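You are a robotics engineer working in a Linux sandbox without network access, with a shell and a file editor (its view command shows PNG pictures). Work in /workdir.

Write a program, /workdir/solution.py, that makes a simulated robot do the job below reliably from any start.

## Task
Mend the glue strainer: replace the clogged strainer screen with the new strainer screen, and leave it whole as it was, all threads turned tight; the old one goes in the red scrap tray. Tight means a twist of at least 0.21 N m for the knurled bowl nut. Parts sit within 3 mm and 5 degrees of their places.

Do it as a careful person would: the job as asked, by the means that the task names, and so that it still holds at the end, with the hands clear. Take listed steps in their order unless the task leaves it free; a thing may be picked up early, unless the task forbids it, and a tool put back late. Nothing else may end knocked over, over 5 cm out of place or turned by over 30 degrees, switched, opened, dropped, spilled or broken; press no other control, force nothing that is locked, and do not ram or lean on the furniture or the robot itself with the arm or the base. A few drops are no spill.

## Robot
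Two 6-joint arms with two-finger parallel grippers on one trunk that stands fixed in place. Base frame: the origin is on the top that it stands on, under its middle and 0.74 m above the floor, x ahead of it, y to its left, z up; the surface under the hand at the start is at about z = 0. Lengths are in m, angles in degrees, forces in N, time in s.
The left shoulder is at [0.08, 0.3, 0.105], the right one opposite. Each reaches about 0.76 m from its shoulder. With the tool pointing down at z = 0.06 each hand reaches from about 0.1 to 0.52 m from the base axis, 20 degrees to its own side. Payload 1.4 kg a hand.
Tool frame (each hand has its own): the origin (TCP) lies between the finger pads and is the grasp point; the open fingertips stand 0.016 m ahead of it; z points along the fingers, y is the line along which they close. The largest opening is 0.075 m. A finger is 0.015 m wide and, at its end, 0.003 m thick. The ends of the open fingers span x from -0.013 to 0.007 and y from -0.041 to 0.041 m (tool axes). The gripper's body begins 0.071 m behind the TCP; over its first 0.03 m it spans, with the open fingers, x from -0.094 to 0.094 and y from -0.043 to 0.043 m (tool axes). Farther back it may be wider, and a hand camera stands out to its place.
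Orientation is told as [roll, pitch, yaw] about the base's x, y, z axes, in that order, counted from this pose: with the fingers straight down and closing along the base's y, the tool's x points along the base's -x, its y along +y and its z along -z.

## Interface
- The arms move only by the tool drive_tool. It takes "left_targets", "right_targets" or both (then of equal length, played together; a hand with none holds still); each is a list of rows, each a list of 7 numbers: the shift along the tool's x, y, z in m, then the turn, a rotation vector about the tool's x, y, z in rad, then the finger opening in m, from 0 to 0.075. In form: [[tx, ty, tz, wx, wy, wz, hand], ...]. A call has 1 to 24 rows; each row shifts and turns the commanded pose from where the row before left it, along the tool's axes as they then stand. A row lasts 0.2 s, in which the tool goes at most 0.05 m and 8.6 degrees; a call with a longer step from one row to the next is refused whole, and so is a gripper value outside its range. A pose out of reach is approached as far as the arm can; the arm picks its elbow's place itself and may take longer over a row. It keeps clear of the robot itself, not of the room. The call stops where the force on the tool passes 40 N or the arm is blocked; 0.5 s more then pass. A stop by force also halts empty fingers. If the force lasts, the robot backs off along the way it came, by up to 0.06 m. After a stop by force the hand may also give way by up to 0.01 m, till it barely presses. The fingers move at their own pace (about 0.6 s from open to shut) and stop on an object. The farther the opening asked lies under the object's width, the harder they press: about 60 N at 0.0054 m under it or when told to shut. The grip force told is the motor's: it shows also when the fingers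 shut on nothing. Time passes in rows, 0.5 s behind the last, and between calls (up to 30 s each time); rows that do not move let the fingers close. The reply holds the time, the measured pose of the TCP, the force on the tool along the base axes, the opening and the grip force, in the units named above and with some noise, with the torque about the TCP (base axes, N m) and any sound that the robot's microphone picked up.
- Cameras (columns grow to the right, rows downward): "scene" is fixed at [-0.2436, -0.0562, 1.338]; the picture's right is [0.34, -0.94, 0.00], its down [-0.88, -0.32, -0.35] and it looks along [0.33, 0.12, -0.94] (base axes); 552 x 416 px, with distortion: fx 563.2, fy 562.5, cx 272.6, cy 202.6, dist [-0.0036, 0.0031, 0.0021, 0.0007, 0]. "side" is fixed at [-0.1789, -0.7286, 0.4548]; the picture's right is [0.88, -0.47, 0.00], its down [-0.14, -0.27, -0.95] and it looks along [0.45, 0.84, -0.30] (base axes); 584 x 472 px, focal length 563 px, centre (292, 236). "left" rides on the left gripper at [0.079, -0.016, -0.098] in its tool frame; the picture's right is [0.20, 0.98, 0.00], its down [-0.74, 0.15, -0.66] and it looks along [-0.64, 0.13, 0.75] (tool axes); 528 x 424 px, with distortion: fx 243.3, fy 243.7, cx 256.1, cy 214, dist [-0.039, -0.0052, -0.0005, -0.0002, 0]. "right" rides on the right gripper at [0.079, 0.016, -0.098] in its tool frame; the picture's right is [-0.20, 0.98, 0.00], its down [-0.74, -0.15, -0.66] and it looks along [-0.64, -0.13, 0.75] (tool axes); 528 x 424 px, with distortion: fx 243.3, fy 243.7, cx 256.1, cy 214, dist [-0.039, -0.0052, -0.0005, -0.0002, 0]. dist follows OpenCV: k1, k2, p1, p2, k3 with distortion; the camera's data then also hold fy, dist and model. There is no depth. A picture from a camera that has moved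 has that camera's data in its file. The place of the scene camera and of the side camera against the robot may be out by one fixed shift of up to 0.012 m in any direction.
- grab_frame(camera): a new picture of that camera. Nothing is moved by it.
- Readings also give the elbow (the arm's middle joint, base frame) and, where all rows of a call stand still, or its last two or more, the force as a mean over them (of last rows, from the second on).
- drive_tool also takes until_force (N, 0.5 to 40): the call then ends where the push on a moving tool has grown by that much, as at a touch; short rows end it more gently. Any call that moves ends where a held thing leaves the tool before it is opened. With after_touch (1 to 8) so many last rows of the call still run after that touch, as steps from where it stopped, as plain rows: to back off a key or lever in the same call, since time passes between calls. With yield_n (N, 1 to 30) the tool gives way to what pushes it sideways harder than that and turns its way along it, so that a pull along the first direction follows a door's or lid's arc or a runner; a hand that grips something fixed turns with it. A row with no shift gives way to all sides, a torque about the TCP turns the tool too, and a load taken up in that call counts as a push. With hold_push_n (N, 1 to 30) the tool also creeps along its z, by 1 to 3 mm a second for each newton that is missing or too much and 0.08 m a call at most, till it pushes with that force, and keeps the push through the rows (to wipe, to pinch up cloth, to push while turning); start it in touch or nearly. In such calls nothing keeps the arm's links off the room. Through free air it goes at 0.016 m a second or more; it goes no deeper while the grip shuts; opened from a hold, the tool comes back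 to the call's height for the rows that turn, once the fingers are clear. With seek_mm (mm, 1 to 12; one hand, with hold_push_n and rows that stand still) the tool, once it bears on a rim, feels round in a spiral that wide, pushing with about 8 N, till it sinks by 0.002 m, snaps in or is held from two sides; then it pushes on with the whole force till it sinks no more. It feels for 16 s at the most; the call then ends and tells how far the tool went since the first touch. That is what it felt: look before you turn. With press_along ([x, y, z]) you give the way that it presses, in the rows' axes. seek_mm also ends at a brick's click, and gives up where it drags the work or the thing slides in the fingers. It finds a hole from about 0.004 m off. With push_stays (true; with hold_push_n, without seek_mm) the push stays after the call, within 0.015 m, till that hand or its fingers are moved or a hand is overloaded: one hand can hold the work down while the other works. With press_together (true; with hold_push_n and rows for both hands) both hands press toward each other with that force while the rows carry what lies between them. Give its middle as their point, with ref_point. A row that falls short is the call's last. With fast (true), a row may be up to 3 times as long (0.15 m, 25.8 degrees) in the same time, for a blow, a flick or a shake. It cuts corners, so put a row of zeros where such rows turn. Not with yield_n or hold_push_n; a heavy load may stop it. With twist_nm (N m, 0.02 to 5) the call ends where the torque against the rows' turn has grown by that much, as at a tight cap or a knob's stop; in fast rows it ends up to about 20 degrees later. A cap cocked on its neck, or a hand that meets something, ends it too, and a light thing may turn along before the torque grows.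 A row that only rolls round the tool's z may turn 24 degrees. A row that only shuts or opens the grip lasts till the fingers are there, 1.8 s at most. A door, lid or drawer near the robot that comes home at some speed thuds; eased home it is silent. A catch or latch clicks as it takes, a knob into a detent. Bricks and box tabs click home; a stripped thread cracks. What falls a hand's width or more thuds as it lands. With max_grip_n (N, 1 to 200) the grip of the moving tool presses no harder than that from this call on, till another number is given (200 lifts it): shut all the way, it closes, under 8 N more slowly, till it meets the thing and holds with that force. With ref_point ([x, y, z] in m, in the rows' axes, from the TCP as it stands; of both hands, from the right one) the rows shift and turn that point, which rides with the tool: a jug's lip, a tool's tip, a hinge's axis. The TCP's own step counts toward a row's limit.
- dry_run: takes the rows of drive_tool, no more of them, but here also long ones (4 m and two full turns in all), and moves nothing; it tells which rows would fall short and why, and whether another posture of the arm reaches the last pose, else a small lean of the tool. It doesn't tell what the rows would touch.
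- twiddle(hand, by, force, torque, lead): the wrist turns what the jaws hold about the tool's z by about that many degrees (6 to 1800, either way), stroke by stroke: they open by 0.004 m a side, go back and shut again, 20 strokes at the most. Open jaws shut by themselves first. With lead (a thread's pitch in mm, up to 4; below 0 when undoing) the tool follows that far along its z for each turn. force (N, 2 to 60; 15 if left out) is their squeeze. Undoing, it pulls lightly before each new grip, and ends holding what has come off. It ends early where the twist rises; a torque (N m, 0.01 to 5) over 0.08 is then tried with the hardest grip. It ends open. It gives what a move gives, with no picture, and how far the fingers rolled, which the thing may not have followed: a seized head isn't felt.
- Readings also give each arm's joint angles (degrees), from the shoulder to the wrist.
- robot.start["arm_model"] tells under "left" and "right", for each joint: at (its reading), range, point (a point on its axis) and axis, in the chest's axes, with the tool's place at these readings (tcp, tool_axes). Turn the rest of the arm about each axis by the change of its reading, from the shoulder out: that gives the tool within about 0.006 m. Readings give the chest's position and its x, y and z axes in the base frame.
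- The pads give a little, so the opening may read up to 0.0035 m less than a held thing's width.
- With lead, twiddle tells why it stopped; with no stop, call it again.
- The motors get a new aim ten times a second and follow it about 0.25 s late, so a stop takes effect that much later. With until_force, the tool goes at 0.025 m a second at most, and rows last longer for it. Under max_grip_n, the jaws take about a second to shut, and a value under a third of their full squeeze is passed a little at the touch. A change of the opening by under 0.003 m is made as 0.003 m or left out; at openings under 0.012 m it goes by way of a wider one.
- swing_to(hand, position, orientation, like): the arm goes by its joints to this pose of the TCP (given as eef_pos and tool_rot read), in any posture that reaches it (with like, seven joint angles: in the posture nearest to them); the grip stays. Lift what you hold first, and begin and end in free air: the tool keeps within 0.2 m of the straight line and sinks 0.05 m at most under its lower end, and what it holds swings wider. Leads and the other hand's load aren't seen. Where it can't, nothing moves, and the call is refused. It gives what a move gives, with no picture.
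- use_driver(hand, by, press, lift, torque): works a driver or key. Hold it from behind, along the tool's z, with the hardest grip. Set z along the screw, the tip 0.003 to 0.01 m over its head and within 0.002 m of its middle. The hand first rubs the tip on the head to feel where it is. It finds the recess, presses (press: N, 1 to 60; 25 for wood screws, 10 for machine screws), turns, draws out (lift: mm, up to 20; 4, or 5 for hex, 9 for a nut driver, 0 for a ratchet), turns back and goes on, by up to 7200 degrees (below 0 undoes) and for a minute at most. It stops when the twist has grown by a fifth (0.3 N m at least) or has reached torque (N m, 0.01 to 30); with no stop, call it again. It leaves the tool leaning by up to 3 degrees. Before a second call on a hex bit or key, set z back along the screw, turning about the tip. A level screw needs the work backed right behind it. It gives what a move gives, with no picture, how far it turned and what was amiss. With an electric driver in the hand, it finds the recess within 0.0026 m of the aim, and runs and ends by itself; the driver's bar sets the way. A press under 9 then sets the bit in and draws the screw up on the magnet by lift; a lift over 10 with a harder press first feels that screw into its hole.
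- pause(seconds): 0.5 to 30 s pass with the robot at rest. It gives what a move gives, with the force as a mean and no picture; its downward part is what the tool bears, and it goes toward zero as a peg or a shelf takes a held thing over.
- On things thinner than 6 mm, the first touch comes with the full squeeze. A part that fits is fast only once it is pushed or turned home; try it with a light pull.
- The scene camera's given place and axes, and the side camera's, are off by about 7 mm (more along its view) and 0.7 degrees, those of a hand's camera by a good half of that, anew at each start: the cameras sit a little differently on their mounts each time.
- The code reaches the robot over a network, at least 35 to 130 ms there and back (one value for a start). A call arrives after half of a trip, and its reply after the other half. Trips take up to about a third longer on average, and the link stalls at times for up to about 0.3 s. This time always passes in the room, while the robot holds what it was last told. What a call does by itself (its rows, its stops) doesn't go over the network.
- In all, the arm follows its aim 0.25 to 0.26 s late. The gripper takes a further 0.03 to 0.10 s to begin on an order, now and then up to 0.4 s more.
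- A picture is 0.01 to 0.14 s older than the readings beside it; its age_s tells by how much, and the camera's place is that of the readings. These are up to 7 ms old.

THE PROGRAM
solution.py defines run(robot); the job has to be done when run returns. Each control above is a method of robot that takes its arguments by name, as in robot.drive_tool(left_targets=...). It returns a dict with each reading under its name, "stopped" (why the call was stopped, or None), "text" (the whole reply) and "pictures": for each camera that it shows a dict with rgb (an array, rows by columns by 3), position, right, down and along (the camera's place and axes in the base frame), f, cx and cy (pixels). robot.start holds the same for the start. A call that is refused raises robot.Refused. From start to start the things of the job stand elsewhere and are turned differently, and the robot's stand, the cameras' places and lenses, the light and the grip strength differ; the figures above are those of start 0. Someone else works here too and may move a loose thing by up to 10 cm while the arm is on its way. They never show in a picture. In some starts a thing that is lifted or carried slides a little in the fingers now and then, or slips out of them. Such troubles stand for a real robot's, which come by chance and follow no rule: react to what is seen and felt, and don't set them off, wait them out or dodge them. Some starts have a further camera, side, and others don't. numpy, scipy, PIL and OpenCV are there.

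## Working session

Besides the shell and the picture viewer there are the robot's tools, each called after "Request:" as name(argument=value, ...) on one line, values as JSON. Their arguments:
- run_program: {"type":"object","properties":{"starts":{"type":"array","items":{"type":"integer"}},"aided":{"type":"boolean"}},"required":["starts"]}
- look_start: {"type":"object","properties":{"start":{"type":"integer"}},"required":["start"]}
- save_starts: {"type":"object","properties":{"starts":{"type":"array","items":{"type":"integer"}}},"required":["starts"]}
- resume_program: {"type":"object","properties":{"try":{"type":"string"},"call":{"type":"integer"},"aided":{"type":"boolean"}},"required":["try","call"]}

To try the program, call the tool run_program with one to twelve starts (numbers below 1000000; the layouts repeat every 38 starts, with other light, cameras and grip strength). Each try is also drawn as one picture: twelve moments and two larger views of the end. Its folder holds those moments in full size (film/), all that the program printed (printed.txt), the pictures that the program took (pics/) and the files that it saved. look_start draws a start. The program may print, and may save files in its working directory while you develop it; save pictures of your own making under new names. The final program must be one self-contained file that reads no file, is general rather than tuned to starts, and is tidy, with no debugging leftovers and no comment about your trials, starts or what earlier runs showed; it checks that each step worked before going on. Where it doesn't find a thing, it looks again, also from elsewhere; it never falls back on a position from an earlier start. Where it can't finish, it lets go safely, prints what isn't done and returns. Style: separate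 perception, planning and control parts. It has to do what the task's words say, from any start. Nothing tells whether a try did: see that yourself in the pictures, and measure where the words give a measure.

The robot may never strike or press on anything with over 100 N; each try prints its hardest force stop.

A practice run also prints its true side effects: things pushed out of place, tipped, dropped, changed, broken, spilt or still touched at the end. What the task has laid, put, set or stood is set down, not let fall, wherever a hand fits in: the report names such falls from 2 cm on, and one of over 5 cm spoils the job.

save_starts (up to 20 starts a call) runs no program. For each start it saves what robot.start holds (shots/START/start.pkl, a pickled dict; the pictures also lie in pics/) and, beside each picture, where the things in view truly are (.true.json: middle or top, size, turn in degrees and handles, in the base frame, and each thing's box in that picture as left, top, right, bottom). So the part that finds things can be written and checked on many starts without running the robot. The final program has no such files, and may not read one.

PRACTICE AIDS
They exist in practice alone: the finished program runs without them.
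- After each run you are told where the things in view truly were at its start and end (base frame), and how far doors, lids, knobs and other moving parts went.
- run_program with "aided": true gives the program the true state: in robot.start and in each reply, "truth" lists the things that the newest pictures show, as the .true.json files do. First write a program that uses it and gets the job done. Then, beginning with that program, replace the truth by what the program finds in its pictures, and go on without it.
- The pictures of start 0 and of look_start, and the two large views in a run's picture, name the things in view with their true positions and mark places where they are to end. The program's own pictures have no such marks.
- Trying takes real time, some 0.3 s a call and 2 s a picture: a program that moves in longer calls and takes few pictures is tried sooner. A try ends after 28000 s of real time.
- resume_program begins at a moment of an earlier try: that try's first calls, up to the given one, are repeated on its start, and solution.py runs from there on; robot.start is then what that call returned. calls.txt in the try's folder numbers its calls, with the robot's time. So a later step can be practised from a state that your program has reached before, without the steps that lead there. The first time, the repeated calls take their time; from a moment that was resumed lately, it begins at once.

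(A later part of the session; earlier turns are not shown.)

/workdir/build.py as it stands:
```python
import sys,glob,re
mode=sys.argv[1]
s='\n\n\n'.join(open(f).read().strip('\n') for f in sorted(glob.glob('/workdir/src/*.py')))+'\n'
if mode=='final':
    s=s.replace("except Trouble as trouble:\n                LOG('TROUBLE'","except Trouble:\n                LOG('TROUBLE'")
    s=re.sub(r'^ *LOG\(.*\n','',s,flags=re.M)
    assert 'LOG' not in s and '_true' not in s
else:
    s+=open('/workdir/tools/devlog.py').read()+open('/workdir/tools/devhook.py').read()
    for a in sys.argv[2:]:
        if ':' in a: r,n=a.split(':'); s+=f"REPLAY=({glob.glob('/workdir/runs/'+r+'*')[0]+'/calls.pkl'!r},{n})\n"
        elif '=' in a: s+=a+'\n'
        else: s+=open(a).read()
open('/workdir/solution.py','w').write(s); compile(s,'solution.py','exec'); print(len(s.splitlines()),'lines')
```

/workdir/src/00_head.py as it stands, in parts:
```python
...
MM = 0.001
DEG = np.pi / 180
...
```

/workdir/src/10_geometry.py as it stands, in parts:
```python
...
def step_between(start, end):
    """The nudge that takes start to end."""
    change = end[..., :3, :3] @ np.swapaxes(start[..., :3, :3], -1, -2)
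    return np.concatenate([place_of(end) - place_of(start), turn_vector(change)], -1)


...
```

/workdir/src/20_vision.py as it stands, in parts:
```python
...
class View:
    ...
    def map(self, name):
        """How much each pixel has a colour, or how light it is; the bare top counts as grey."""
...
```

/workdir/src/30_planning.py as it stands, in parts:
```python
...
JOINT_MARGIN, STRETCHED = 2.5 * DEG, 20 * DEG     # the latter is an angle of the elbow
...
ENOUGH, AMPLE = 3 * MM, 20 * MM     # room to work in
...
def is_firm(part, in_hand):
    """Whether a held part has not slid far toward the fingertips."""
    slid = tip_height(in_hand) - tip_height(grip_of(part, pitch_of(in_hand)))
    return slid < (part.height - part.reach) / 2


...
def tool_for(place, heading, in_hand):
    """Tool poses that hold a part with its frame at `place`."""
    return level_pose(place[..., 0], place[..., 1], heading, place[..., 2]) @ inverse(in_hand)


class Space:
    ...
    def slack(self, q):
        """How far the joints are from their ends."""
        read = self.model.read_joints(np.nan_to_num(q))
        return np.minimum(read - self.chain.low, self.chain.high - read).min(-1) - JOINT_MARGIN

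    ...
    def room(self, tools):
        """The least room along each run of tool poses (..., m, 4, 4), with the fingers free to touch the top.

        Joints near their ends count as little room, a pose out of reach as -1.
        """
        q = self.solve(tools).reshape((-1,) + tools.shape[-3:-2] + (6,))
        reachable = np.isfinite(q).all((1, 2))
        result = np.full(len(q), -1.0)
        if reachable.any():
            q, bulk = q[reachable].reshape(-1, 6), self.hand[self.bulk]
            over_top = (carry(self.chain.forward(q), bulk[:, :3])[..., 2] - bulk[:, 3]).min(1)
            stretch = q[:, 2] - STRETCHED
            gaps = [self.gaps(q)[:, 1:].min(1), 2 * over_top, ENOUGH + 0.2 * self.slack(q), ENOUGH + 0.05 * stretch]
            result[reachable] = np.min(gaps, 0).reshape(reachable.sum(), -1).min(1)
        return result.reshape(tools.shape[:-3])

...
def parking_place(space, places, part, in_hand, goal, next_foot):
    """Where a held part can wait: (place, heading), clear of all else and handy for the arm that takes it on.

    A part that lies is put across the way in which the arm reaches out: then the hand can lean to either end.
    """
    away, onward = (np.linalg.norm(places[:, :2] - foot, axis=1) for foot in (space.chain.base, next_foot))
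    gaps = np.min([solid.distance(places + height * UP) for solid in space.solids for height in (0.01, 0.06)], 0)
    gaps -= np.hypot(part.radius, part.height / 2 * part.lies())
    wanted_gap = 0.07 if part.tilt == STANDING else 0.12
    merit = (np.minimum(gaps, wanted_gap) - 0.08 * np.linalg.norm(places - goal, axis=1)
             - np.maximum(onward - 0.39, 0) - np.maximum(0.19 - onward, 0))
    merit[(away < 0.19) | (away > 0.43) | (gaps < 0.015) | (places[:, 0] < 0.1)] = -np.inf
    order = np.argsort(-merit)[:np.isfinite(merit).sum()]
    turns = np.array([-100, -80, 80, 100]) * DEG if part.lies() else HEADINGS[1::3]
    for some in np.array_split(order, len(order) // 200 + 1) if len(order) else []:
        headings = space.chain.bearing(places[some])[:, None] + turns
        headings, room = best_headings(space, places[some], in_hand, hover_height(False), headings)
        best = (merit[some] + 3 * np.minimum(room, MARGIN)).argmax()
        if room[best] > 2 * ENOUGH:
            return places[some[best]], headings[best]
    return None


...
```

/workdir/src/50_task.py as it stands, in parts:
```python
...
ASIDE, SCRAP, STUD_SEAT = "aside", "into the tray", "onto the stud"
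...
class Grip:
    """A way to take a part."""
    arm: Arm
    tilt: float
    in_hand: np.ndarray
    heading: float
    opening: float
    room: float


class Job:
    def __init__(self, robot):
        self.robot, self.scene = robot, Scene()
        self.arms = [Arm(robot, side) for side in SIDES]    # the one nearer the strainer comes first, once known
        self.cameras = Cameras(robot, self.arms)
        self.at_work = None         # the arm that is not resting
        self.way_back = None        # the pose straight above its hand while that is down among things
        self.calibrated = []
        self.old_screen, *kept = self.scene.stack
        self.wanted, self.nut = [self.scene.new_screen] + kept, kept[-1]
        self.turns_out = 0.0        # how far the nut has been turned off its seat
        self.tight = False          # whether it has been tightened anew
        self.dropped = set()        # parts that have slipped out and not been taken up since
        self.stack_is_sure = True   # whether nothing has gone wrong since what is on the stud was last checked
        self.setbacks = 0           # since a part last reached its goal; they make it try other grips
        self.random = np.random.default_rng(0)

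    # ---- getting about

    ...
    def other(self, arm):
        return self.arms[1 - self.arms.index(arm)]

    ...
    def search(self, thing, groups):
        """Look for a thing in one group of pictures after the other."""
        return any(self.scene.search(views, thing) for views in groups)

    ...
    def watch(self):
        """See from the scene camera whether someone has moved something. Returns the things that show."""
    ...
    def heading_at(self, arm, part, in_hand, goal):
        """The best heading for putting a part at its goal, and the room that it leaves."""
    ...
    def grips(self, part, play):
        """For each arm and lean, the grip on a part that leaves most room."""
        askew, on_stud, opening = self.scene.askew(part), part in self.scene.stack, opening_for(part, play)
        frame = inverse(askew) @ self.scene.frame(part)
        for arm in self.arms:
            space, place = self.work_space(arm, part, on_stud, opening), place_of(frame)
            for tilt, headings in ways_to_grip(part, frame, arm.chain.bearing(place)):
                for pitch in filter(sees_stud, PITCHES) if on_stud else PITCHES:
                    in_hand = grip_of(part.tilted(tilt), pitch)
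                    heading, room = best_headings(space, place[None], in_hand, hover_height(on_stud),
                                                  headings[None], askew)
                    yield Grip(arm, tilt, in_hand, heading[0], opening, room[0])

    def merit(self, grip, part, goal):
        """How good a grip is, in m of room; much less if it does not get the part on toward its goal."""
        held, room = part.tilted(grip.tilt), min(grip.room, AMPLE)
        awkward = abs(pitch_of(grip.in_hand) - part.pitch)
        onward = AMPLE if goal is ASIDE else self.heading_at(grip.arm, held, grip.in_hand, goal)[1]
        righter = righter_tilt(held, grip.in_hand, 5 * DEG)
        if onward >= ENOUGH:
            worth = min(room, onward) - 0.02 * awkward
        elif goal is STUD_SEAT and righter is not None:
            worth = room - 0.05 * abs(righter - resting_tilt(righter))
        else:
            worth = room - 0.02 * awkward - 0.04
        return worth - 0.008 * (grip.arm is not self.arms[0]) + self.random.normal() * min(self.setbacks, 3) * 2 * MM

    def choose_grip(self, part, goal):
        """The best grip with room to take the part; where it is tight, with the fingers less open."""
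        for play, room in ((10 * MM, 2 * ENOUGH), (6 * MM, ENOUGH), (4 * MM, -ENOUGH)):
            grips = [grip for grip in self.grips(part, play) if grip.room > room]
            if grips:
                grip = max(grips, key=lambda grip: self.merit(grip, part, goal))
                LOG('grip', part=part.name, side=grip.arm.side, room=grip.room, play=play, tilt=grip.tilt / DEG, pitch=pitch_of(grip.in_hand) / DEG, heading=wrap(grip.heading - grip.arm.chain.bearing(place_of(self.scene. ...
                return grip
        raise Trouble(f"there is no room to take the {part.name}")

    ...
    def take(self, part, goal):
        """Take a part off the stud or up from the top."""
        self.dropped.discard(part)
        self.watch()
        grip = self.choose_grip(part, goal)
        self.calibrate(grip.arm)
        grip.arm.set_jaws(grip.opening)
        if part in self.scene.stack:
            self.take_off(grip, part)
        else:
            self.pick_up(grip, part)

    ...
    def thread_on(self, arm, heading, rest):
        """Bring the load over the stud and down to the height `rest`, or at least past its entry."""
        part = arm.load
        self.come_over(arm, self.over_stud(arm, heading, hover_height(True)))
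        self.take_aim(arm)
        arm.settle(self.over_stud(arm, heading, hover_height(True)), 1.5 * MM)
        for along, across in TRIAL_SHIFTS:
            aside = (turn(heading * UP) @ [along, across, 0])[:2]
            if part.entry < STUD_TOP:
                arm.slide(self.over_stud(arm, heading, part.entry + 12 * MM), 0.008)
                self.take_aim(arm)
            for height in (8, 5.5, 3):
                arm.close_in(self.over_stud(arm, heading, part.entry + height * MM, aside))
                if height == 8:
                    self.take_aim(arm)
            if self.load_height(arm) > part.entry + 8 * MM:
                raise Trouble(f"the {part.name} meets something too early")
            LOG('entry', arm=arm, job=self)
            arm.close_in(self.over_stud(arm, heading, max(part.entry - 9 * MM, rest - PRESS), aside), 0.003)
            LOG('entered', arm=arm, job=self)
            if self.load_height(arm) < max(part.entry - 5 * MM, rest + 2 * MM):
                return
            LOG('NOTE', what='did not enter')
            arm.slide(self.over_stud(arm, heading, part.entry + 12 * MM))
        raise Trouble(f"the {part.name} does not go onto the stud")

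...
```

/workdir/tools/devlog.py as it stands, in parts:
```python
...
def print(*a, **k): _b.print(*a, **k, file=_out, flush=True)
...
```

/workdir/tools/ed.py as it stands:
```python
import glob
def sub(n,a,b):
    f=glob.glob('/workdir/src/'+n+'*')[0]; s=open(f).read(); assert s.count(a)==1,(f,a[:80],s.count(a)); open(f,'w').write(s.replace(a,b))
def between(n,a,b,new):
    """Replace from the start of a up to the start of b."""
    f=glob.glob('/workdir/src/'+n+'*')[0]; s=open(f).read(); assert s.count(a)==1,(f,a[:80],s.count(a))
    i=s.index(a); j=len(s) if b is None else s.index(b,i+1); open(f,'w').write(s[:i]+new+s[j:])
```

```bash
cd /workdir && python - <<'EOF'
import sys; sys.path.insert(0,'tools')
from ed import *
sub('30','''            stretch = q[:, 2] - STRETCHED
            gaps = [self.gaps(q)[:, 1:].min(1), 2 * over_top, ENOUGH + 0.2 * self.slack(q), ENOUGH + 0.05 * stretch]
''','''            gaps = self.gaps(q)
            gaps = [gaps[:, 1] / 2, gaps[:, 2:].min(1), 2 * over_top,
                    ENOUGH + 0.2 * self.slack(q), ENOUGH + 0.05 * (q[:, 2] - STRETCHED)]
''')
sub('30','''        Joints near their ends count as little room, a pose out of reach as -1.''','''        Room to the arm itself counts half, joints near their ends as little room, a pose out of reach as -1.''')
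sub('30','''             - np.maximum(onward - 0.39, 0) - np.maximum(0.19 - onward, 0))''','''             - np.maximum(onward - 0.39, 0) - 0.4 * np.maximum(0.26 - np.minimum(onward, away), 0))''')
sub('50','''    opening: float
    room: float
''','''    opening: float
    room: float
    tool: np.ndarray    # the hand's pose as it shuts

    def resembles(self, other):
        """From 0 to 1, how much this is the same grip at the same place."""
        difference = step_between(self.tool, other.tool) / np.repeat([0.03, 40 * DEG], 3)
        return np.exp(-difference @ difference) * (self.arm is other.arm)
''')
sub('50','''        self.setbacks = 0           # since a part last reached its goal; they make it try other grips
        self.random = np.random.default_rng(0)
''','''        self.setbacks = 0           # since a part last reached its goal
        self.grips_tried = []       # likewise
        self.puts_tried = 0         # since a part was last taken
''')
sub('50','''                    yield Grip(arm, tilt, in_hand, heading[0], opening, room[0])''','''                    yield Grip(arm, tilt, in_hand, heading[0], opening, room[0], tool_for(place, heading[0], in_hand))''')
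sub('50','''        return worth - 0.008 * (grip.arm is not self.arms[0]) + self.random.normal() * min(self.setbacks, 3) * 2 * MM
''','''        tries = sum(map(grip.resembles, self.grips_tried))
        return worth - 0.008 * (grip.arm is not self.arms[0]) - 0.015 * tries ** 2
''')
sub('50','''                LOG('grip', part''','''                self.grips_tried.append(grip)
                LOG('grip', part''')
sub('50','''        self.dropped.discard(part)
        self.watch()
''','''        self.dropped.discard(part)
        self.puts_tried = 0
        self.watch()
''')
sub('50','''        part = arm.load
        heading, room = (None, -1) if goal is ASIDE else self.heading_at(arm, part, arm.in_hand, goal)
        if room < ENOUGH or (goal is STUD_SEAT and not is_firm(part, arm.in_hand)):
''','''        part, self.puts_tried = arm.load, self.puts_tried + 1
        heading, room = (None, -1) if goal is ASIDE else self.heading_at(arm, part, arm.in_hand, goal)
        if room < ENOUGH or (goal is STUD_SEAT and (self.puts_tried > 2 or not is_firm(part, arm.in_hand))):
''')
sub('50','''                self.setbacks = 0
        elif not''','''                self.setbacks, self.grips_tried = 0, []
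        elif not''')
EOF
awk '$1>=380 && $1<=440' runs/023_start85/out.txt | grep -v -E " (sight|strainer|viewpoints|travel) " | cut -c1-250 | head -32
```

```text
384 721.3 114 held bowl step [ 0.9  0.1  0.1  0.1  0.1 -0. ] col 0.43 match 0.81
384 721.3 114 look tool [126.3 556.9 151.4] lag [-0.4 -1.6 -0.1 -0.1] F [ 0.1 -1.  -1. ] M [0.02, -0.01, -0.01] op 0.0537 | load [127.5 562.1 127. ] tilt [0.1 0.5] true [136. 561. 128.] y-166 t0
384 721.3 114 STEP part bowl onto the stud
386 727.3 115 held bowl step [-0.2  0.1  0.4 -0.1  0.2  0. ] col 0.14 match 0.67
386 727.3 115 look tool [164.2 152.1 220. ] lag [-0.6 -1.5 -0.9 -0.2] F [ 0.2  0.9 -1.5] M [-0.05, -0.01, 0.0] op 0.0537 | load [168.6 148.3 195.3] tilt [ 0.1 -0.4] true [170. 147. 195.] y75 t1
390 732.5 115 held bowl step [ 0.1 -0.  -0.2  0.2 -0.  -0. ] col 0.25 match 0.71
390 732.5 116 look tool [163.7 157.7 145.9] lag [-1.   0.9 -0.6  0. ] F [-0.6 -1.1 -0.1] M [0.03, 0.0, 0.02] op 0.0537 | load [168.1 153.9 121.4] tilt [0.  0.2] true [170. 152. 120.] y75 t0
392 734.1 116 held bowl step [-0.1  0.1  0.1 -0.1 -0.1  0. ] col 0.24 match 0.70
392 734.1 116 look tool [164.4 155.  139.8] lag [-1.5  1.4 -0.4  0.1] F [-0.1  1.3 -0.3] M [0.04, 0.01, -0.04] op 0.0537 | load [168.9 151.2 115.3] tilt [-0.2  0.3] true [171. 150. 114.] y75 t0
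394 736.5 116 entry tool [163.5 154.2 133.9] lag [-2.7  0.3 -1.3 -0.2] F [ 0.6  0.  -0.1] M [0.01, 0.02, 0.04] op 0.0537 | load [167.8 150.6 109.3] tilt [ 0.2 -0.4] true [170. 149. 108.] y75 t1
395 738.0 116 entered tool [164.8 155.2 122.6] lag [-2.6  1.1 -1.3 -0.3] F [ 0.7 -1.3 -0.4] M [0.03, 0.05, -0.01] op 0.0537 | load [169.2 151.5  98. ] tilt [ 0.1 -0.1] true [172. 149.  91.] y75 t3
397 739.8 116 held bowl step [-0.6  0.2  5.6  0.  -1.4 -0. ] col 0.30 match 0.58
397 739.8 116 look tool [165.4 155.1 117.5] lag [-1.9  1.2 13.9 -0.1] F [-3.5  1.3 12.4] M [0.34, -0.1, 0.08] op 0.0537 | load [171.8 149.4  88.4] tilt [-2.   2.5] true [173. 148.  89.] y75 t5
397 739.8 116 seated tool [165.4 155.1 117.5] lag [-1.9  1.2 13.9 -0.1] F [-3.5  1.3 12.4] M [0.34, -0.1, 0.08] op 0.0537 | load [171.8 149.4  88.4] tilt [-2.   2.5] true [173. 148.  89.] y75 t5
397 739.8 116 TROUBLE what the bowl does not go down to its seat
398 743.0 116 STEP part bowl onto the stud
400 744.4 117 held bowl step [-0.8  0.1  0.5 -0.2 -2.   0. ] col 0.26 match 0.68
400 744.4 117 look tool [162.5 154.5 225.4] lag [-2.2 -0.3  0.3 -0. ] F [-0.1  0.6  0.9] M [0.03, -0.03, -0.03] op 0.0537 | load [167.4 150.7 195.6] tilt [-1.3  0.7] true [169. 149. 195.] y75 t1
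404 749.6 117 held bowl step [ 0.1 -0.  -0.1 -0.1  0.   0. ] col 0.27 match 0.65
404 749.6 117 look tool [164.3 156.  150.2] lag [-1.3  0.6 -0.6 -0.1] F [ 0.3 -1.1  0.1] M [0.05, -0.01, 0.04] op 0.0537 | load [168.2 152.6 120.3] tilt [ 0.  -0.3] true [170. 151. 119.] y75 t1
406 751.0 118 held bowl step [-0.   0.   0.1 -0.1  0.   0. ] col 0.29 match 0.70
406 751.0 118 look tool [164.9 154.1 145. ] lag [-2.1  0.3 -0.8 -0.4] F [ 2.9 -0.3  1.6] M [-0.01, 0.02, -0.07] op 0.0537 | load [168.7 150.6 115. ] tilt [ 0.3 -0.1] true [170. 149. 114.] y75 t1
408 753.3 118 entry tool [165.6 153.9 141. ] lag [-2.5  0.3 -0.2 -0.1] F [0.8 0.2 0. ] M [0.02, 0.01, -0.02] op 0.0537 | load [169.6 150.3 111. ] tilt [-0.   0.2] true [171. 149. 110.] y75 t0
409 755.1 118 entered tool [164.7 155.1 127.8] lag [-3.   1.2 -0.4  0.1] F [-0.1  0.1 -0.1] M [0.05, 0.01, 0.01] op 0.0537 | load [168.6 151.7  97.8] tilt [ 0.2 -0.2] true [170. 150.  97.] y75 t1
411 756.6 118 held bowl step [-1.9  0.6  1.2 -0.4 -0.7  0. ] col 0.22 match 0.68
411 756.6 118 look tool [165.1 154.6 114. ] lag [-2.5  0.8  5.8  0.1] F [-0.2  0.2  7.5] M [0.22, 0.03, 0.0] op 0.0537 | load [170.6 149.9  83.6] tilt [-0.9  0.5] true [170. 149.  83.] y75 t0
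411 756.6 118 seated tool [165.1 154.6 114. ] lag [-2.5  0.8  5.8  0.1] F [-0.2  0.2  7.5] M [0.22, 0.03, 0.0] op 0.0537 | load [170.6 149.9  83.6] tilt [-0.9  0.5] true [170. 149.  83.] y75 t0
413 761.2 118 STEP part collar onto the stud
415 762.4 118 look tool [151.5 147.5 185.7] lag [-0.5  0.5  2.  -0.4] F [ 0.3 -0.7  0.3] M [0.01, 0.02, -0.05] op 0.0748
417 765.7 119 look tool [243.5 207.3 177.6] lag [-0.3 -1.9  0.4  0.1] F [ 1.9 -1.   1.2] M [-0.02, -0.04, 0.06] op 0.0748
417 765.7 119 onstud part bowl xyz [ 0.  0. 83.  0.  0.] merit 0.8087 fits ['0.68/0.40', '0.85/0.31']
417 765.7 119 STEP part collar onto the stud
```

```bash
cd /workdir && cat > tools/brief.py <<'EOF'
"""One line per trouble of the given runs; with a second argument only for those that stopped or had other troubles."""
import sys,glob,re
for d in sorted(glob.glob('/workdir/runs/'+sys.argv[1]+'_*'),key=lambda d:int(re.findall(r'\d+',d)[-1])):
    L=open(d+'/out.txt').read().splitlines(); step=''; out=[]; last=None
    done=any(l.startswith('Done') for l in L)
    for l in L:
        if ' STEP ' in l: step=l.split('STEP part')[1].replace(' goal','')
        if 'INJECTED' in l: continue
        if re.search('TROUBLE|DROP|NOTE|Error',l):
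            if ' DROP ' in l: l=l.split('|')[0]+'->'+l.split('|')[-1]
            w=l.split(None,3); t=w[3].replace('TROUBLE what ','!! ').replace('NOTE what ','').replace('; the commanded pose is now the measured one','')
            t=re.sub(r'(\d)\.\d*(?=[ \]])',r'\1',t); t=re.sub(r'\[ +','[',re.sub(' +',' ',t))
            if t!=last and (not done or len(sys.argv)<3 or t.startswith(('!!','DROP'))): out.append('   %s %s%s'%(w[0],t[:150],' <'+step if t.startswith('!!') else ''))
            last=t
    print('==',d.split('/')[-1],'Done' if done else [l[:90] for l in L if l.startswith('Stopped')],L[-1][:10] if not L[-1].startswith('Done') else L[-2][:10]); print(*out,sep='\n') if out else None
EOF
python build.py dev tools/x_drop.py "_D.update(chance=0.45,most=4)"
```

```text
2638 lines
```

Request:
run_program(starts=[89,90,91,92,93,94,95,96,97,98,99,100], aided=true)

```text
start 89: the program ran to its end; ended at 1103 s after 594 calls; force stops 0; side effects: none; picture: runs/025_start89/film.png
truly, at the start (base frame, m): new strainer screen middle [0.235, 0.062, 0.031], turned -63.0 degrees; blue screen retainer middle [0.17, 0.15, 0.11], turned -90.0 degrees; clear strainer bowl middle [0.17, 0.15, 0.083], turned -90.0 degrees; red sealing collar middle [0.17, 0.15, 0.128], turned -90.0 degrees; knurled bowl nut middle [0.17, 0.15, 0.142], turned -90.0 degrees; clogged strainer screen middle [0.17, 0.15, 0.073], turned -90.0 degrees; red scrap tray inside top [0.2, -0.16, 0.004], turned -90.0 degrees; leaflet middle [0.473, 0.199, 0.133], turned -99.0 degrees; red scrap tray middle [0.2, -0.16, 0.015], turned -90.0 degrees
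truly, at the end (base frame, m): new strainer screen middle [0.17, 0.15, 0.073], turned -10.0 degrees; blue screen retainer middle [0.17, 0.15, 0.11], turned -89.0 degrees; clear strainer bowl middle [0.17, 0.149, 0.083], turned -148.0 degrees; red sealing collar middle [0.17, 0.15, 0.129], turned -74.0 degrees; knurled bowl nut middle [0.17, 0.15, 0.142], turned -67.0 degrees; clogged strainer screen middle [0.206, -0.189, 0.035], turned -169.0 degrees; red scrap tray inside top [0.204, -0.189, 0.004], turned -75.0 degrees; red scrap tray middle [0.204, -0.189, 0.015], turned -75.0 degrees; leaflet middle [0.475, 0.198, 0.133], turned -99.0 degrees
Done: the strainer has its new screen and is tight; the old screen is in the tray. | troubles 5

start 90: the program ran to its end; ended at 1377 s after 728 calls; force stops 0; side effects: none; picture: runs/025_start90/film.png
truly, at the start (base frame, m): new strainer screen middle [0.196, -0.037, 0.031], turned -2.0 degrees; blue screen retainer middle [0.17, 0.1, 0.11], turned -90.0 degrees; clear strainer bowl middle [0.17, 0.1, 0.083], turned -90.0 degrees; red sealing collar middle [0.17, 0.1, 0.128], turned -90.0 degrees; knurled bowl nut middle [0.17, 0.1, 0.142], turned -90.0 degrees; clogged strainer screen middle [0.17, 0.1, 0.073], turned -90.0 degrees; red scrap tray inside top [0.2, -0.21, 0.004], turned -90.0 degrees; leaflet middle [0.46, 0.122, 0.133], turned -78.0 degrees; red scrap tray middle [0.2, -0.21, 0.015], turned -90.0 degrees; ink cartridge middle [0.77, -0.05, 0.098], turned -90.0 degrees
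truly, at the end (base frame, m): new strainer screen middle [0.17, 0.1, 0.073], turned -1.0 degrees; blue screen retainer middle [0.17, 0.101, 0.11], turned -111.0 degrees; clear strainer bowl middle [0.17, 0.1, 0.083], turned -119.0 degrees; red sealing collar middle [0.17, 0.1, 0.129], turned -114.0 degrees; knurled bowl nut middle [0.17, 0.1, 0.142], turned -83.0 degrees; clogged strainer screen middle [0.203, -0.221, 0.035], turned -123.0 degrees; red scrap tray inside top [0.2, -0.21, 0.004], turned -90.0 degrees; red scrap tray middle [0.2, -0.21, 0.015], turned -90.0 degrees
Done: the strainer has its new screen and is tight; the old screen is in the tray. | troubles 6

start 91: the program ran to its end; ended at 1239 s after 676 calls; force stops 0; side effects: none; picture: runs/025_start91/film.png
truly, at the start (base frame, m): new strainer screen middle [0.072, 0.112, 0.031], turned -26.0 degrees; blue screen retainer middle [0.17, 0.15, 0.11], turned -90.0 degrees; clear strainer bowl middle [0.17, 0.15, 0.083], turned -90.0 degrees; red sealing collar middle [0.17, 0.15, 0.128], turned -90.0 degrees; knurled bowl nut middle [0.17, 0.15, 0.142], turned -90.0 degrees; clogged strainer screen middle [0.17, 0.15, 0.073], turned -90.0 degrees; red scrap tray inside top [0.163, -0.086, 0.004], turned -121.0 degrees; leaflet middle [0.41, 0.071, 0.133], turned -79.0 degrees; red scrap tray middle [0.163, -0.086, 0.015], turned -121.0 degrees
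truly, at the end (base frame, m): new strainer screen middle [0.17, 0.149, 0.073], turned -14.0 degrees; blue screen retainer middle [0.17, 0.15, 0.11], turned 13.0 degrees; clear strainer bowl middle [0.17, 0.149, 0.083], turned -177.0 degrees; red sealing collar middle [0.17, 0.15, 0.128], turned 27.0 degrees; knurled bowl nut middle [0.17, 0.15, 0.142], turned 174.0 degrees; clogged strainer screen middle [0.164, -0.088, 0.035], turned -139.0 degrees; red scrap tray inside top [0.163, -0.086, 0.004], turned -121.0 degrees
Done: the strainer has its new screen and is tight; the old screen is in the tray. | troubles 6

start 92: the program ran to its end; ended at 1398 s after 582 calls; force stops 0; side effects: strainer screen on the floor; picture: runs/025_start92/film.png
truly, at the start (base frame, m): new strainer screen middle [0.097, 0.089, 0.031], turned 6.0 degrees; blue screen retainer middle [0.17, 0.15, 0.11], turned -90.0 degrees; clear strainer bowl middle [0.17, 0.15, 0.083], turned -90.0 degrees; red sealing collar middle [0.17, 0.15, 0.128], turned -90.0 degrees; knurled bowl nut middle [0.17, 0.15, 0.142], turned -90.0 degrees; clogged strainer screen middle [0.17, 0.15, 0.073], turned -90.0 degrees; red scrap tray inside top [0.2, -0.16, 0.004], turned -90.0 degrees; leaflet middle [0.476, 0.221, 0.133], turned -87.0 degrees; red scrap tray middle [0.2, -0.16, 0.015], turned -90.0 degrees
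truly, at the end (base frame, m): new strainer screen middle [-0.511, 0.294, -0.722], turned 54.0 degrees; blue screen retainer middle [0.257, 0.07, 0.006], turned 166.0 degrees; clear strainer bowl middle [0.288, 0.471, 0.041], turned -18.0 degrees; red sealing collar middle [0.296, 0.064, 0.005], turned -111.0 degrees; knurled bowl nut middle [0.35, -0.023, 0.009], turned -165.0 degrees; clogged strainer screen middle [0.198, -0.162, 0.035], turned -109.0 degrees; red scrap tray inside top [0.2, -0.16, 0.004], turned -90.0 degrees; red scrap tray middle [0.2, -0.16, 0.015], turned -90.0 degrees; leaflet middle [0.476, 0.221, 0.133], turned -87.0 degrees
Stopped: the new screen is nowhere to be seen. Not done: the new screen is not in its plac | troubles 6

start 93: the program ran to its end; ended at 978 s after 526 calls; force stops 0; side effects: strainer screen old was dropped, not set down; picture: runs/025_start93/film.png
truly, at the start (base frame, m): new strainer screen middle [0.079, -0.034, 0.031], turned -81.0 degrees; blue screen retainer middle [0.17, 0.05, 0.11], turned -90.0 degrees; clear strainer bowl middle [0.17, 0.05, 0.083], turned -90.0 degrees; red sealing collar middle [0.17, 0.05, 0.128], turned -90.0 degrees; knurled bowl nut middle [0.17, 0.05, 0.142], turned -90.0 degrees; clogged strainer screen middle [0.17, 0.05, 0.073], turned -90.0 degrees; red scrap tray inside top [0.208, -0.093, 0.004], turned 144.0 degrees; leaflet middle [0.473, -0.022, 0.133], turned -85.0 degrees; red scrap tray middle [0.208, -0.093, 0.015], turned 144.0 degrees; ink cartridge middle [0.77, -0.1, 0.098], turned -90.0 degrees; ink cartridge middle [0.77, -0.05, 0.098], turned -90.0 degrees
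truly, at the end (base frame, m): new strainer screen middle [0.17, 0.05, 0.073], turned 13.0 degrees; blue screen retainer middle [0.17, 0.05, 0.11], turned -166.0 degrees; clear strainer bowl middle [0.171, 0.05, 0.083], turned -11.0 degrees; red sealing collar middle [0.17, 0.05, 0.129], turned 112.0 degrees; knurled bowl nut middle [0.17, 0.05, 0.142], turned -30.0 degrees; clogged strainer screen middle [0.197, -0.099, 0.035], turned -128.0 degrees; red scrap tray inside top [0.208, -0.093, 0.004], turned 144.0 degrees
Done: the strainer has its new screen and is tight; the old screen is in the tray. | troubles 5

start 94: the program ran to its end; ended at 2114 s after 1132 calls; force stops 0; side effects: none; picture: runs/025_start94/film.png
truly, at the start (base frame, m): new strainer screen middle [0.199, -0.025, 0.031], turned -138.0 degrees; blue screen retainer middle [0.17, 0.15, 0.11], turned -90.0 degrees; clear strainer bowl middle [0.17, 0.15, 0.083], turned -90.0 degrees; red sealing collar middle [0.17, 0.15, 0.128], turned -90.0 degrees; knurled bowl nut middle [0.17, 0.15, 0.142], turned -90.0 degrees; clogged strainer screen middle [0.17, 0.15, 0.073], turned -90.0 degrees; red scrap tray inside top [0.2, -0.16, 0.004], turned -90.0 degrees; red scrap tray middle [0.2, -0.16, 0.015], turned -90.0 degrees; leaflet middle [0.399, 0.176, 0.133], turned -77.0 degrees
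truly, at the end (base frame, m): new strainer screen middle [0.17, 0.15, 0.073], turned 28.0 degrees; blue screen retainer middle [0.17, 0.15, 0.11], turned -56.0 degrees; clear strainer bowl middle [0.17, 0.15, 0.083], turned 25.0 degrees; red sealing collar middle [0.17, 0.15, 0.128], turned -85.0 degrees; knurled bowl nut middle [0.17, 0.15, 0.142], turned -41.0 degrees; clogged strainer screen middle [0.198, -0.167, 0.035], turned -111.0 degrees; red scrap tray inside top [0.201, -0.171, 0.004], turned -95.0 degrees; red scrap tray middle [0.201, -0.171, 0.015], turned -95.0 degrees; leaflet middle [0.402, 0.176, 0.133], turned -76.0 degrees
Done: the strainer has its new screen and is tight; the old screen is in the tray. | troubles 4

start 95: the program ran to its end; ended at 1115 s after 596 calls; force stops 0; side effects: none; picture: runs/025_start95/film.png
truly, at the start (base frame, m): new strainer screen middle [0.106, 0.062, 0.031], turned 49.0 degrees; blue screen retainer middle [0.17, 0.15, 0.11], turned -90.0 degrees; clear strainer bowl middle [0.17, 0.15, 0.083], turned -90.0 degrees; red sealing collar middle [0.17, 0.15, 0.128], turned -90.0 degrees; knurled bowl nut middle [0.17, 0.15, 0.142], turned -90.0 degrees; clogged strainer screen middle [0.17, 0.15, 0.073], turned -90.0 degrees; red scrap tray inside top [0.2, -0.16, 0.004], turned -90.0 degrees; leaflet middle [0.431, 0.2, 0.133], turned -102.0 degrees; red scrap tray middle [0.2, -0.16, 0.015], turned -90.0 degrees
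truly, at the end (base frame, m): new strainer screen middle [0.17, 0.15, 0.073], turned 73.0 degrees; blue screen retainer middle [0.17, 0.15, 0.11], turned -51.0 degrees; clear strainer bowl middle [0.17, 0.15, 0.083], turned -133.0 degrees; red sealing collar middle [0.17, 0.15, 0.128], turned -139.0 degrees; knurled bowl nut middle [0.17, 0.15, 0.142], turned -116.0 degrees; clogged strainer screen middle [0.2, -0.163, 0.035], turned -138.0 degrees; red scrap tray inside top [0.2, -0.16, 0.004], turned -90.0 degrees; red scrap tray middle [0.2, -0.16, 0.015], turned -90.0 degrees; leaflet middle [0.431, 0.2, 0.133], turned -102.0 degrees
Done: the strainer has its new screen and is tight; the old screen is in the tray. | troubles 7

start 96: the program ran to its end; ended at 704 s after 349 calls; force stops 0; side effects: none; picture: runs/025_start96/film.png
truly, at the start (base frame, m): new strainer screen middle [0.099, -0.122, 0.031], turned -78.0 degrees; blue screen retainer middle [0.17, -0.05, 0.11], turned -90.0 degrees; clear strainer bowl middle [0.17, -0.05, 0.083], turned -90.0 degrees; red sealing collar middle [0.17, -0.05, 0.128], turned -90.0 degrees; knurled bowl nut middle [0.17, -0.05, 0.142], turned -90.0 degrees; clogged strainer screen middle [0.17, -0.05, 0.073], turned -90.0 degrees; red scrap tray inside top [0.2, -0.36, 0.004], turned -90.0 degrees; red scrap tray middle [0.2, -0.36, 0.015], turned -90.0 degrees; leaflet middle [0.359, -0.004, 0.133], turned -78.0 degrees; ink cartridge middle [0.77, -0.2, 0.098], turned -90.0 degrees; ink cartridge middle [0.77, -0.15, 0.098], turned -90.0 degrees
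truly, at the end (base frame, m): new strainer screen middle [0.12, -0.233, 0.018], turned -10.0 degrees; blue screen retainer middle [0.347, -0.437, 0.006], turned 178.0 degrees; clear strainer bowl middle [0.367, -0.317, 0.041], turned -159.0 degrees; red sealing collar middle [0.097, 0.091, 0.005], turned -64.0 degrees; knurled bowl nut middle [0.233, 0.037, 0.009], turned 117.0 degrees; clogged strainer screen middle [0.199, -0.361, 0.035], turned 140.0 degrees; red scrap tray inside top [0.2, -0.36, 0.004], turned -90.0 degrees; red scrap tray middle [0.2, -0.36, 0.015], turned -90.0 degrees
Stopped: the left arm was held up: left hand out of reach, approached as far as the arm ca | troubles 12

start 97: the program ran to its end; ended at 1152 s after 609 calls; force stops 0; side effects: none; picture: runs/025_start97/film.png
truly, at the start (base frame, m): new strainer screen middle [0.033, 0.094, 0.031], turned -179.0 degrees; blue screen retainer middle [0.17, 0.15, 0.11], turned -90.0 degrees; clear strainer bowl middle [0.17, 0.15, 0.083], turned -90.0 degrees; red sealing collar middle [0.17, 0.15, 0.128], turned -90.0 degrees; knurled bowl nut middle [0.17, 0.15, 0.142], turned -90.0 degrees; clogged strainer screen middle [0.17, 0.15, 0.073], turned -90.0 degrees; red scrap tray inside top [0.2, -0.16, 0.004], turned -90.0 degrees; red scrap tray middle [0.2, -0.16, 0.015], turned -90.0 degrees; leaflet middle [0.398, 0.253, 0.133], turned -70.0 degrees
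truly, at the end (base frame, m): new strainer screen middle [0.17, 0.15, 0.073], turned -56.0 degrees; blue screen retainer middle [0.17, 0.15, 0.11], turned -94.0 degrees; clear strainer bowl middle [0.17, 0.15, 0.083], turned 75.0 degrees; red sealing collar middle [0.17, 0.149, 0.129], turned 180.0 degrees; knurled bowl nut middle [0.17, 0.15, 0.142], turned 23.0 degrees; clogged strainer screen middle [0.199, -0.163, 0.035], turned -119.0 degrees; red scrap tray inside top [0.2, -0.16, 0.004], turned -90.0 degrees; leaflet middle [0.398, 0.253, 0.133], turned -70.0 degrees; red scrap tray middle [0.2, -0.16, 0.015], turned -90.0 degrees
Done: the strainer has its new screen and is tight; the old screen is in the tray. | troubles 5

start 98: the program ran to its end; ended at 996 s after 554 calls; force stops 0; side effects: none; picture: runs/025_start98/film.png
truly, at the start (base frame, m): new strainer screen middle [-0.001, -0.134, 0.031], turned -94.0 degrees; blue screen retainer middle [0.12, 0.1, 0.11], turned -90.0 degrees; clear strainer bowl middle [0.12, 0.1, 0.083], turned -90.0 degrees; red sealing collar middle [0.12, 0.1, 0.128], turned -90.0 degrees; knurled bowl nut middle [0.12, 0.1, 0.142], turned -90.0 degrees; clogged strainer screen middle [0.12, 0.1, 0.073], turned -90.0 degrees; red scrap tray inside top [0.135, -0.086, 0.004], turned 102.0 degrees; leaflet middle [0.385, 0.034, 0.133], turned -74.0 degrees; red scrap tray middle [0.135, -0.086, 0.015], turned 102.0 degrees; ink cartridge middle [0.72, -0.05, 0.098], turned -90.0 degrees; ink cartridge middle [0.72, 0.0, 0.098], turned -90.0 degrees
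truly, at the end (base frame, m): new strainer screen middle [0.12, 0.1, 0.073], turned 2.0 degrees; blue screen retainer middle [0.12, 0.099, 0.11], turned -176.0 degrees; clear strainer bowl middle [0.12, 0.099, 0.083], turned 163.0 degrees; red sealing collar middle [0.12, 0.1, 0.128], turned 128.0 degrees; knurled bowl nut middle [0.12, 0.1, 0.142], turned -28.0 degrees; clogged strainer screen middle [0.134, -0.089, 0.035], turned -165.0 degrees; red scrap tray inside top [0.135, -0.086, 0.004], turned 103.0 degrees
Done: the strainer has its new screen and is tight; the old screen is in the tray. | troubles 4

start 99: the program ran to its end; ended at 1063 s after 489 calls; force stops 0; side effects: none; picture: runs/025_start99/film.png
truly, at the start (base frame, m): new strainer screen middle [0.03, 0.132, 0.031], turned 6.0 degrees; blue screen retainer middle [0.17, 0.1, 0.11], turned -90.0 degrees; clear strainer bowl middle [0.17, 0.1, 0.083], turned -90.0 degrees; red sealing collar middle [0.17, 0.1, 0.128], turned -90.0 degrees; knurled bowl nut middle [0.17, 0.1, 0.142], turned -90.0 degrees; clogged strainer screen middle [0.17, 0.1, 0.073], turned -90.0 degrees; red scrap tray inside top [0.157, -0.107, 0.004], turned 89.0 degrees; leaflet middle [0.339, 0.239, 0.133], turned -93.0 degrees; red scrap tray middle [0.157, -0.107, 0.015], turned 89.0 degrees; ink cartridge middle [0.77, -0.05, 0.098], turned -90.0 degrees
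truly, at the end (base frame, m): new strainer screen middle [0.17, 0.1, 0.073], turned 6.0 degrees; blue screen retainer middle [0.092, 0.19, 0.018], turned -16.0 degrees; clear strainer bowl middle [0.199, 0.213, 0.028], turned -59.0 degrees; red sealing collar middle [0.318, 0.541, 0.005], turned 17.0 degrees; knurled bowl nut middle [0.21, 0.524, 0.009], turned 112.0 degrees; clogged strainer screen middle [0.162, -0.105, 0.035], turned -132.0 degrees; red scrap tray inside top [0.157, -0.107, 0.004], turned 89.0 degrees; leaflet middle [0.34, 0.239, 0.133], turned -92.0 degrees; red scrap tray middle [0.157, -0.107, 0.015], turned 89.0 degrees
Stopped: the right arm was held up: right hand out of reach, approached as far as the arm  | troubles 15

start 100: the program ran to its end; ended at 981 s after 518 calls; force stops 0; side effects: strainer nut is still touched; picture: runs/025_start100/film.png
truly, at the start (base frame, m): new strainer screen middle [0.116, -0.011, 0.031], turned -160.0 degrees; blue screen retainer middle [0.17, 0.1, 0.11], turned -90.0 degrees; clear strainer bowl middle [0.17, 0.1, 0.083], turned -90.0 degrees; red sealing collar middle [0.17, 0.1, 0.128], turned -90.0 degrees; knurled bowl nut middle [0.17, 0.1, 0.142], turned -90.0 degrees; clogged strainer screen middle [0.17, 0.1, 0.073], turned -90.0 degrees; red scrap tray inside top [0.2, -0.21, 0.004], turned -90.0 degrees; leaflet middle [0.451, 0.068, 0.133], turned -105.0 degrees; red scrap tray middle [0.2, -0.21, 0.015], turned -90.0 degrees; ink cartridge middle [0.77, -0.05, 0.098], turned -90.0 degrees
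truly, at the end (base frame, m): new strainer screen middle [0.17, 0.1, 0.073], turned -122.0 degrees; blue screen retainer middle [0.17, 0.101, 0.11], turned -105.0 degrees; clear strainer bowl middle [0.171, 0.1, 0.083], turned -94.0 degrees; red sealing collar middle [0.17, 0.1, 0.129], turned 3.0 degrees; knurled bowl nut middle [0.318, 0.394, 0.104], turned -162.0 degrees; clogged strainer screen middle [0.198, -0.215, 0.035], turned -125.0 degrees; red scrap tray inside top [0.2, -0.21, 0.004], turned -90.0 degrees; red scrap tray middle [0.2, -0.21, 0.015], turned -90.0 degrees; leaflet middle [0.451, 0.068, 0.133], turned -105.0 degrees
Stopped: there is no place for the nut. Not done: the nut is not in its place; the nut has | troubles 21
```

```bash
cd /workdir && python tools/brief.py 025 short
```

```text
== 025_start89 Done 593 1101.3
   120 DROP nut tool [165 31 137] -> [138 -112 9] y-38 t0
   161 DROP collar tool [142 -5 111 ] -> [130 52 5] y-117 t0
   202 DROP bowl tool [274 270 209] -> [313 458 28] y178 t90
   286 DROP clogged screen tool [165 150 192 ] -> [170 150 73] y-80 t0
   449 !! the left arm was held up: stopped in row 4 (left hand): the held thing left the tool < nut onto the stud
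   457 DROP nut tool [132 -108 55 ] -> [137 -111 9] y-40 t0
== 025_start90 Done 727 1372.4
   199 DROP new screen tool [193 -31 115] -> [464 -219 18] y-41 t90
   294 !! the new screen has been moved < new screen onto the stud
   318 DROP new screen tool [194 -13 177] -> [185 -55 31] y-20 t0
   427 !! the collar has been moved < collar onto the stud
   453 DROP collar tool [183 -16 149] -> [172 -87 5] y-126 t0
   519 DROP nut tool [228 36 157] -> None
== 025_start91 Done 675 1238.0
   117 DROP nut tool [251 246 176] -> [247 160 9] y-153 t0
   159 DROP collar tool [318 341 120 ] -> [291 348 5] y112 t180
   200 DROP bowl tool [281 352 179] -> None
   263 DROP retainer tool [231 64 148] -> None
   360 !! the bowl has been moved < bowl onto the stud
== 025_start92 ['Stopped: the new screen is nowhere to be seen. Not done: the new screen is not in its plac'] 581 1394.4
   112 DROP nut tool [220 30 145] -> [350 -23 9] y-165 t180
   128 found nut tilt 180 at [351 -22 -2] yaw -1 true [350 -23 9] y-165 t180
   187 DROP retainer tool [193 85 195] -> [257 70 6] y166 t180
   204 found retainer tilt 0 at [257 69 0] yaw 0 true [257 70 6] y166 t180
   248 DROP new screen tool [165 147 203] -> [-511 294 -722] y54 t90
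   369 !! the new screen is nowhere to be seen < new screen onto the stud
== 025_start93 Done 525 977.2 
   122 DROP collar tool [258 110 143] -> [243 68 5] y147 t180
   166 DROP bowl tool [210 100 230] -> [174 54 105] y-87 t19
   193 DROP bowl tool [284 124 237] -> None
   273 DROP clogged screen tool [212 -89 140] -> None
   293 !! the clogged screen has been moved < clogged screen into the tray
== 025_start94 Done 1131 2112.
   155 DROP bowl tool [228 310 220] -> [257 506 28] y-161 t90
   231 DROP new screen tool [198 -18 117] -> [178 9 18] y-146 t90
   437 DROP bowl tool [247 4 153] -> [306 66 28] y13 t90
   524 DROP bowl tool [186 116 236] -> [173 -47 28] y78 t90
== 025_start95 Done 595 1113.5
   124 DROP nut tool [175 -7 109] -> [179 24 9] y-85 t0
   183 !! the fingers missed the collar < collar aside
   247 DROP retainer tool [344 336 179] -> [251 288 6] y-72 t0
   287 DROP clogged screen tool [183 84 217 ] -> [170 151 73] y-89 t0
   306 !! the fingers missed the clogged screen < clogged screen into the tray
   332 DROP clogged screen tool [164 149 174] -> [170 151 73] y-104 t0
   352 !! the fingers missed the clogged screen < clogged screen into the tray
== 025_start96 ['Stopped: the left arm was held up: left hand out of reach, approached as far as the arm ca'] 346 689.5 
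   107 DROP nut tool [136 56 143] -> [233 37 9] y117 t0
   148 found nut tilt 0 at [234 38 -1] yaw -0 true [233 37 9] y117 t0
   256 DROP new screen tool [156 -64 215] -> [120 -233 18] y-10 t90
   283 found new screen tilt 90 at [122 -231 -1] yaw 82 true [120 -233 18] y-10 t90
   291 !! the left arm was held up: left hand out of reach, approached as far as the arm can < new screen onto the stud
== 025_start97 Done 608 1150.8
   119 DROP nut tool [233 2 44] -> [236 4 9] y-1 t0
   161 DROP collar tool [154 73 161] -> [-12 74 5] y127 t180
   297 !! the left arm was held up: stopped in row 9 (left hand): the held thing left the tool < bowl onto the stud
   305 DROP bowl tool [217 509 151] -> [150 515 28] y-89 t90
   393 DROP collar tool [11 81 136] -> None
   459 DROP nut tool [230 6 93] -> None
== 025_start98 Done 553 994.9 
   134 DROP collar tool [253 185 205] -> [181 160 5] y-158 t180
   175 DROP bowl tool [180 133 230] -> [123 104 106] y-90 t18
   200 DROP bowl tool [116 102 220] -> [114 99 106] y-95 t18
   229 DROP bowl tool [245 195 236] -> None
== 025_start99 ['Stopped: the right arm was held up: right hand out of reach, approached as far as the arm '] 487 1052.2
   140 DROP bowl tool [258 232 228] -> [170 263 28] y124 t90
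   163 found bowl tilt -90 at [168 263 2 ] yaw 35 true [170 263 28] y124 t90
   189 DROP retainer tool [260 268 182] -> [92 190 18] y-16 t90
   207 found retainer tilt 90 at [93 184 -3] yaw 73 true [92 190 18] y-16 t90
   252 DROP clogged screen tool [165 91 165] -> [170 100 73] y-87 t0
   260 found clogged screen tilt 0 at [169 98 42 ] yaw -0 true [170 100 73] y-87 t0
   279 DROP clogged screen tool [168 101 160] -> [170 100 73] y-83 t0
   285 found clogged screen tilt 0 at [169 98 42 ] yaw -0 true [170 100 73] y-83 t0
   342 !! the right arm was held up: right hand out of reach, approached as far as the arm can < retainer onto the stud
   416 !! the left arm was held up: left hand out of reach, approached as far as the arm can < retainer onto the stud
   430 !! the right arm was held up: right hand out of reach, approached as far as the arm can < retainer onto the stud
   474 !! the left arm was held up: left hand out of reach, approached as far as the arm can < retainer onto the stud
   486 !! the right arm was held up: right hand out of reach, approached as far as the arm can < retainer onto the stud
== 025_start100 ['Stopped: there is no place for the nut. Not done: the nut is not in its place; the nut has'] Stopped: t
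   99 DROP nut tool [220 -15 145] -> None
   117 found nut tilt 180 at [240 -105 -0] yaw 0 true None
   163 DROP collar tool [203 95 183] -> None
   187 found collar tilt 90 at [117 179 -0] yaw 32 true None
   209 DROP bowl tool [165 102 198] -> None
   215 found bowl tilt 0 at [169 99 42 ] yaw -0 true None
   304 !! the retainer has been moved < retainer onto the stud
   377 DROP collar tool [123 187 99 ] -> None
   407 found collar tilt 0 at [80 162 0] yaw 0 true None
   417 !! the left arm was held up: left hand out of reach, approached as far as the arm can < collar onto the stud
   443 !! the right arm was held up: right hand out of reach, approached as far as the arm can < collar onto the stud
   458 !! the left arm was held up: left hand out of reach, approached as far as the arm can < collar onto the stud
   514 aside nut tilt 180 -> -97 pitch -38 at [309 389 0 ]
   517 !! the place is not free < nut onto the stud
   518 !! there is no place for the nut < nut onto the stud
```

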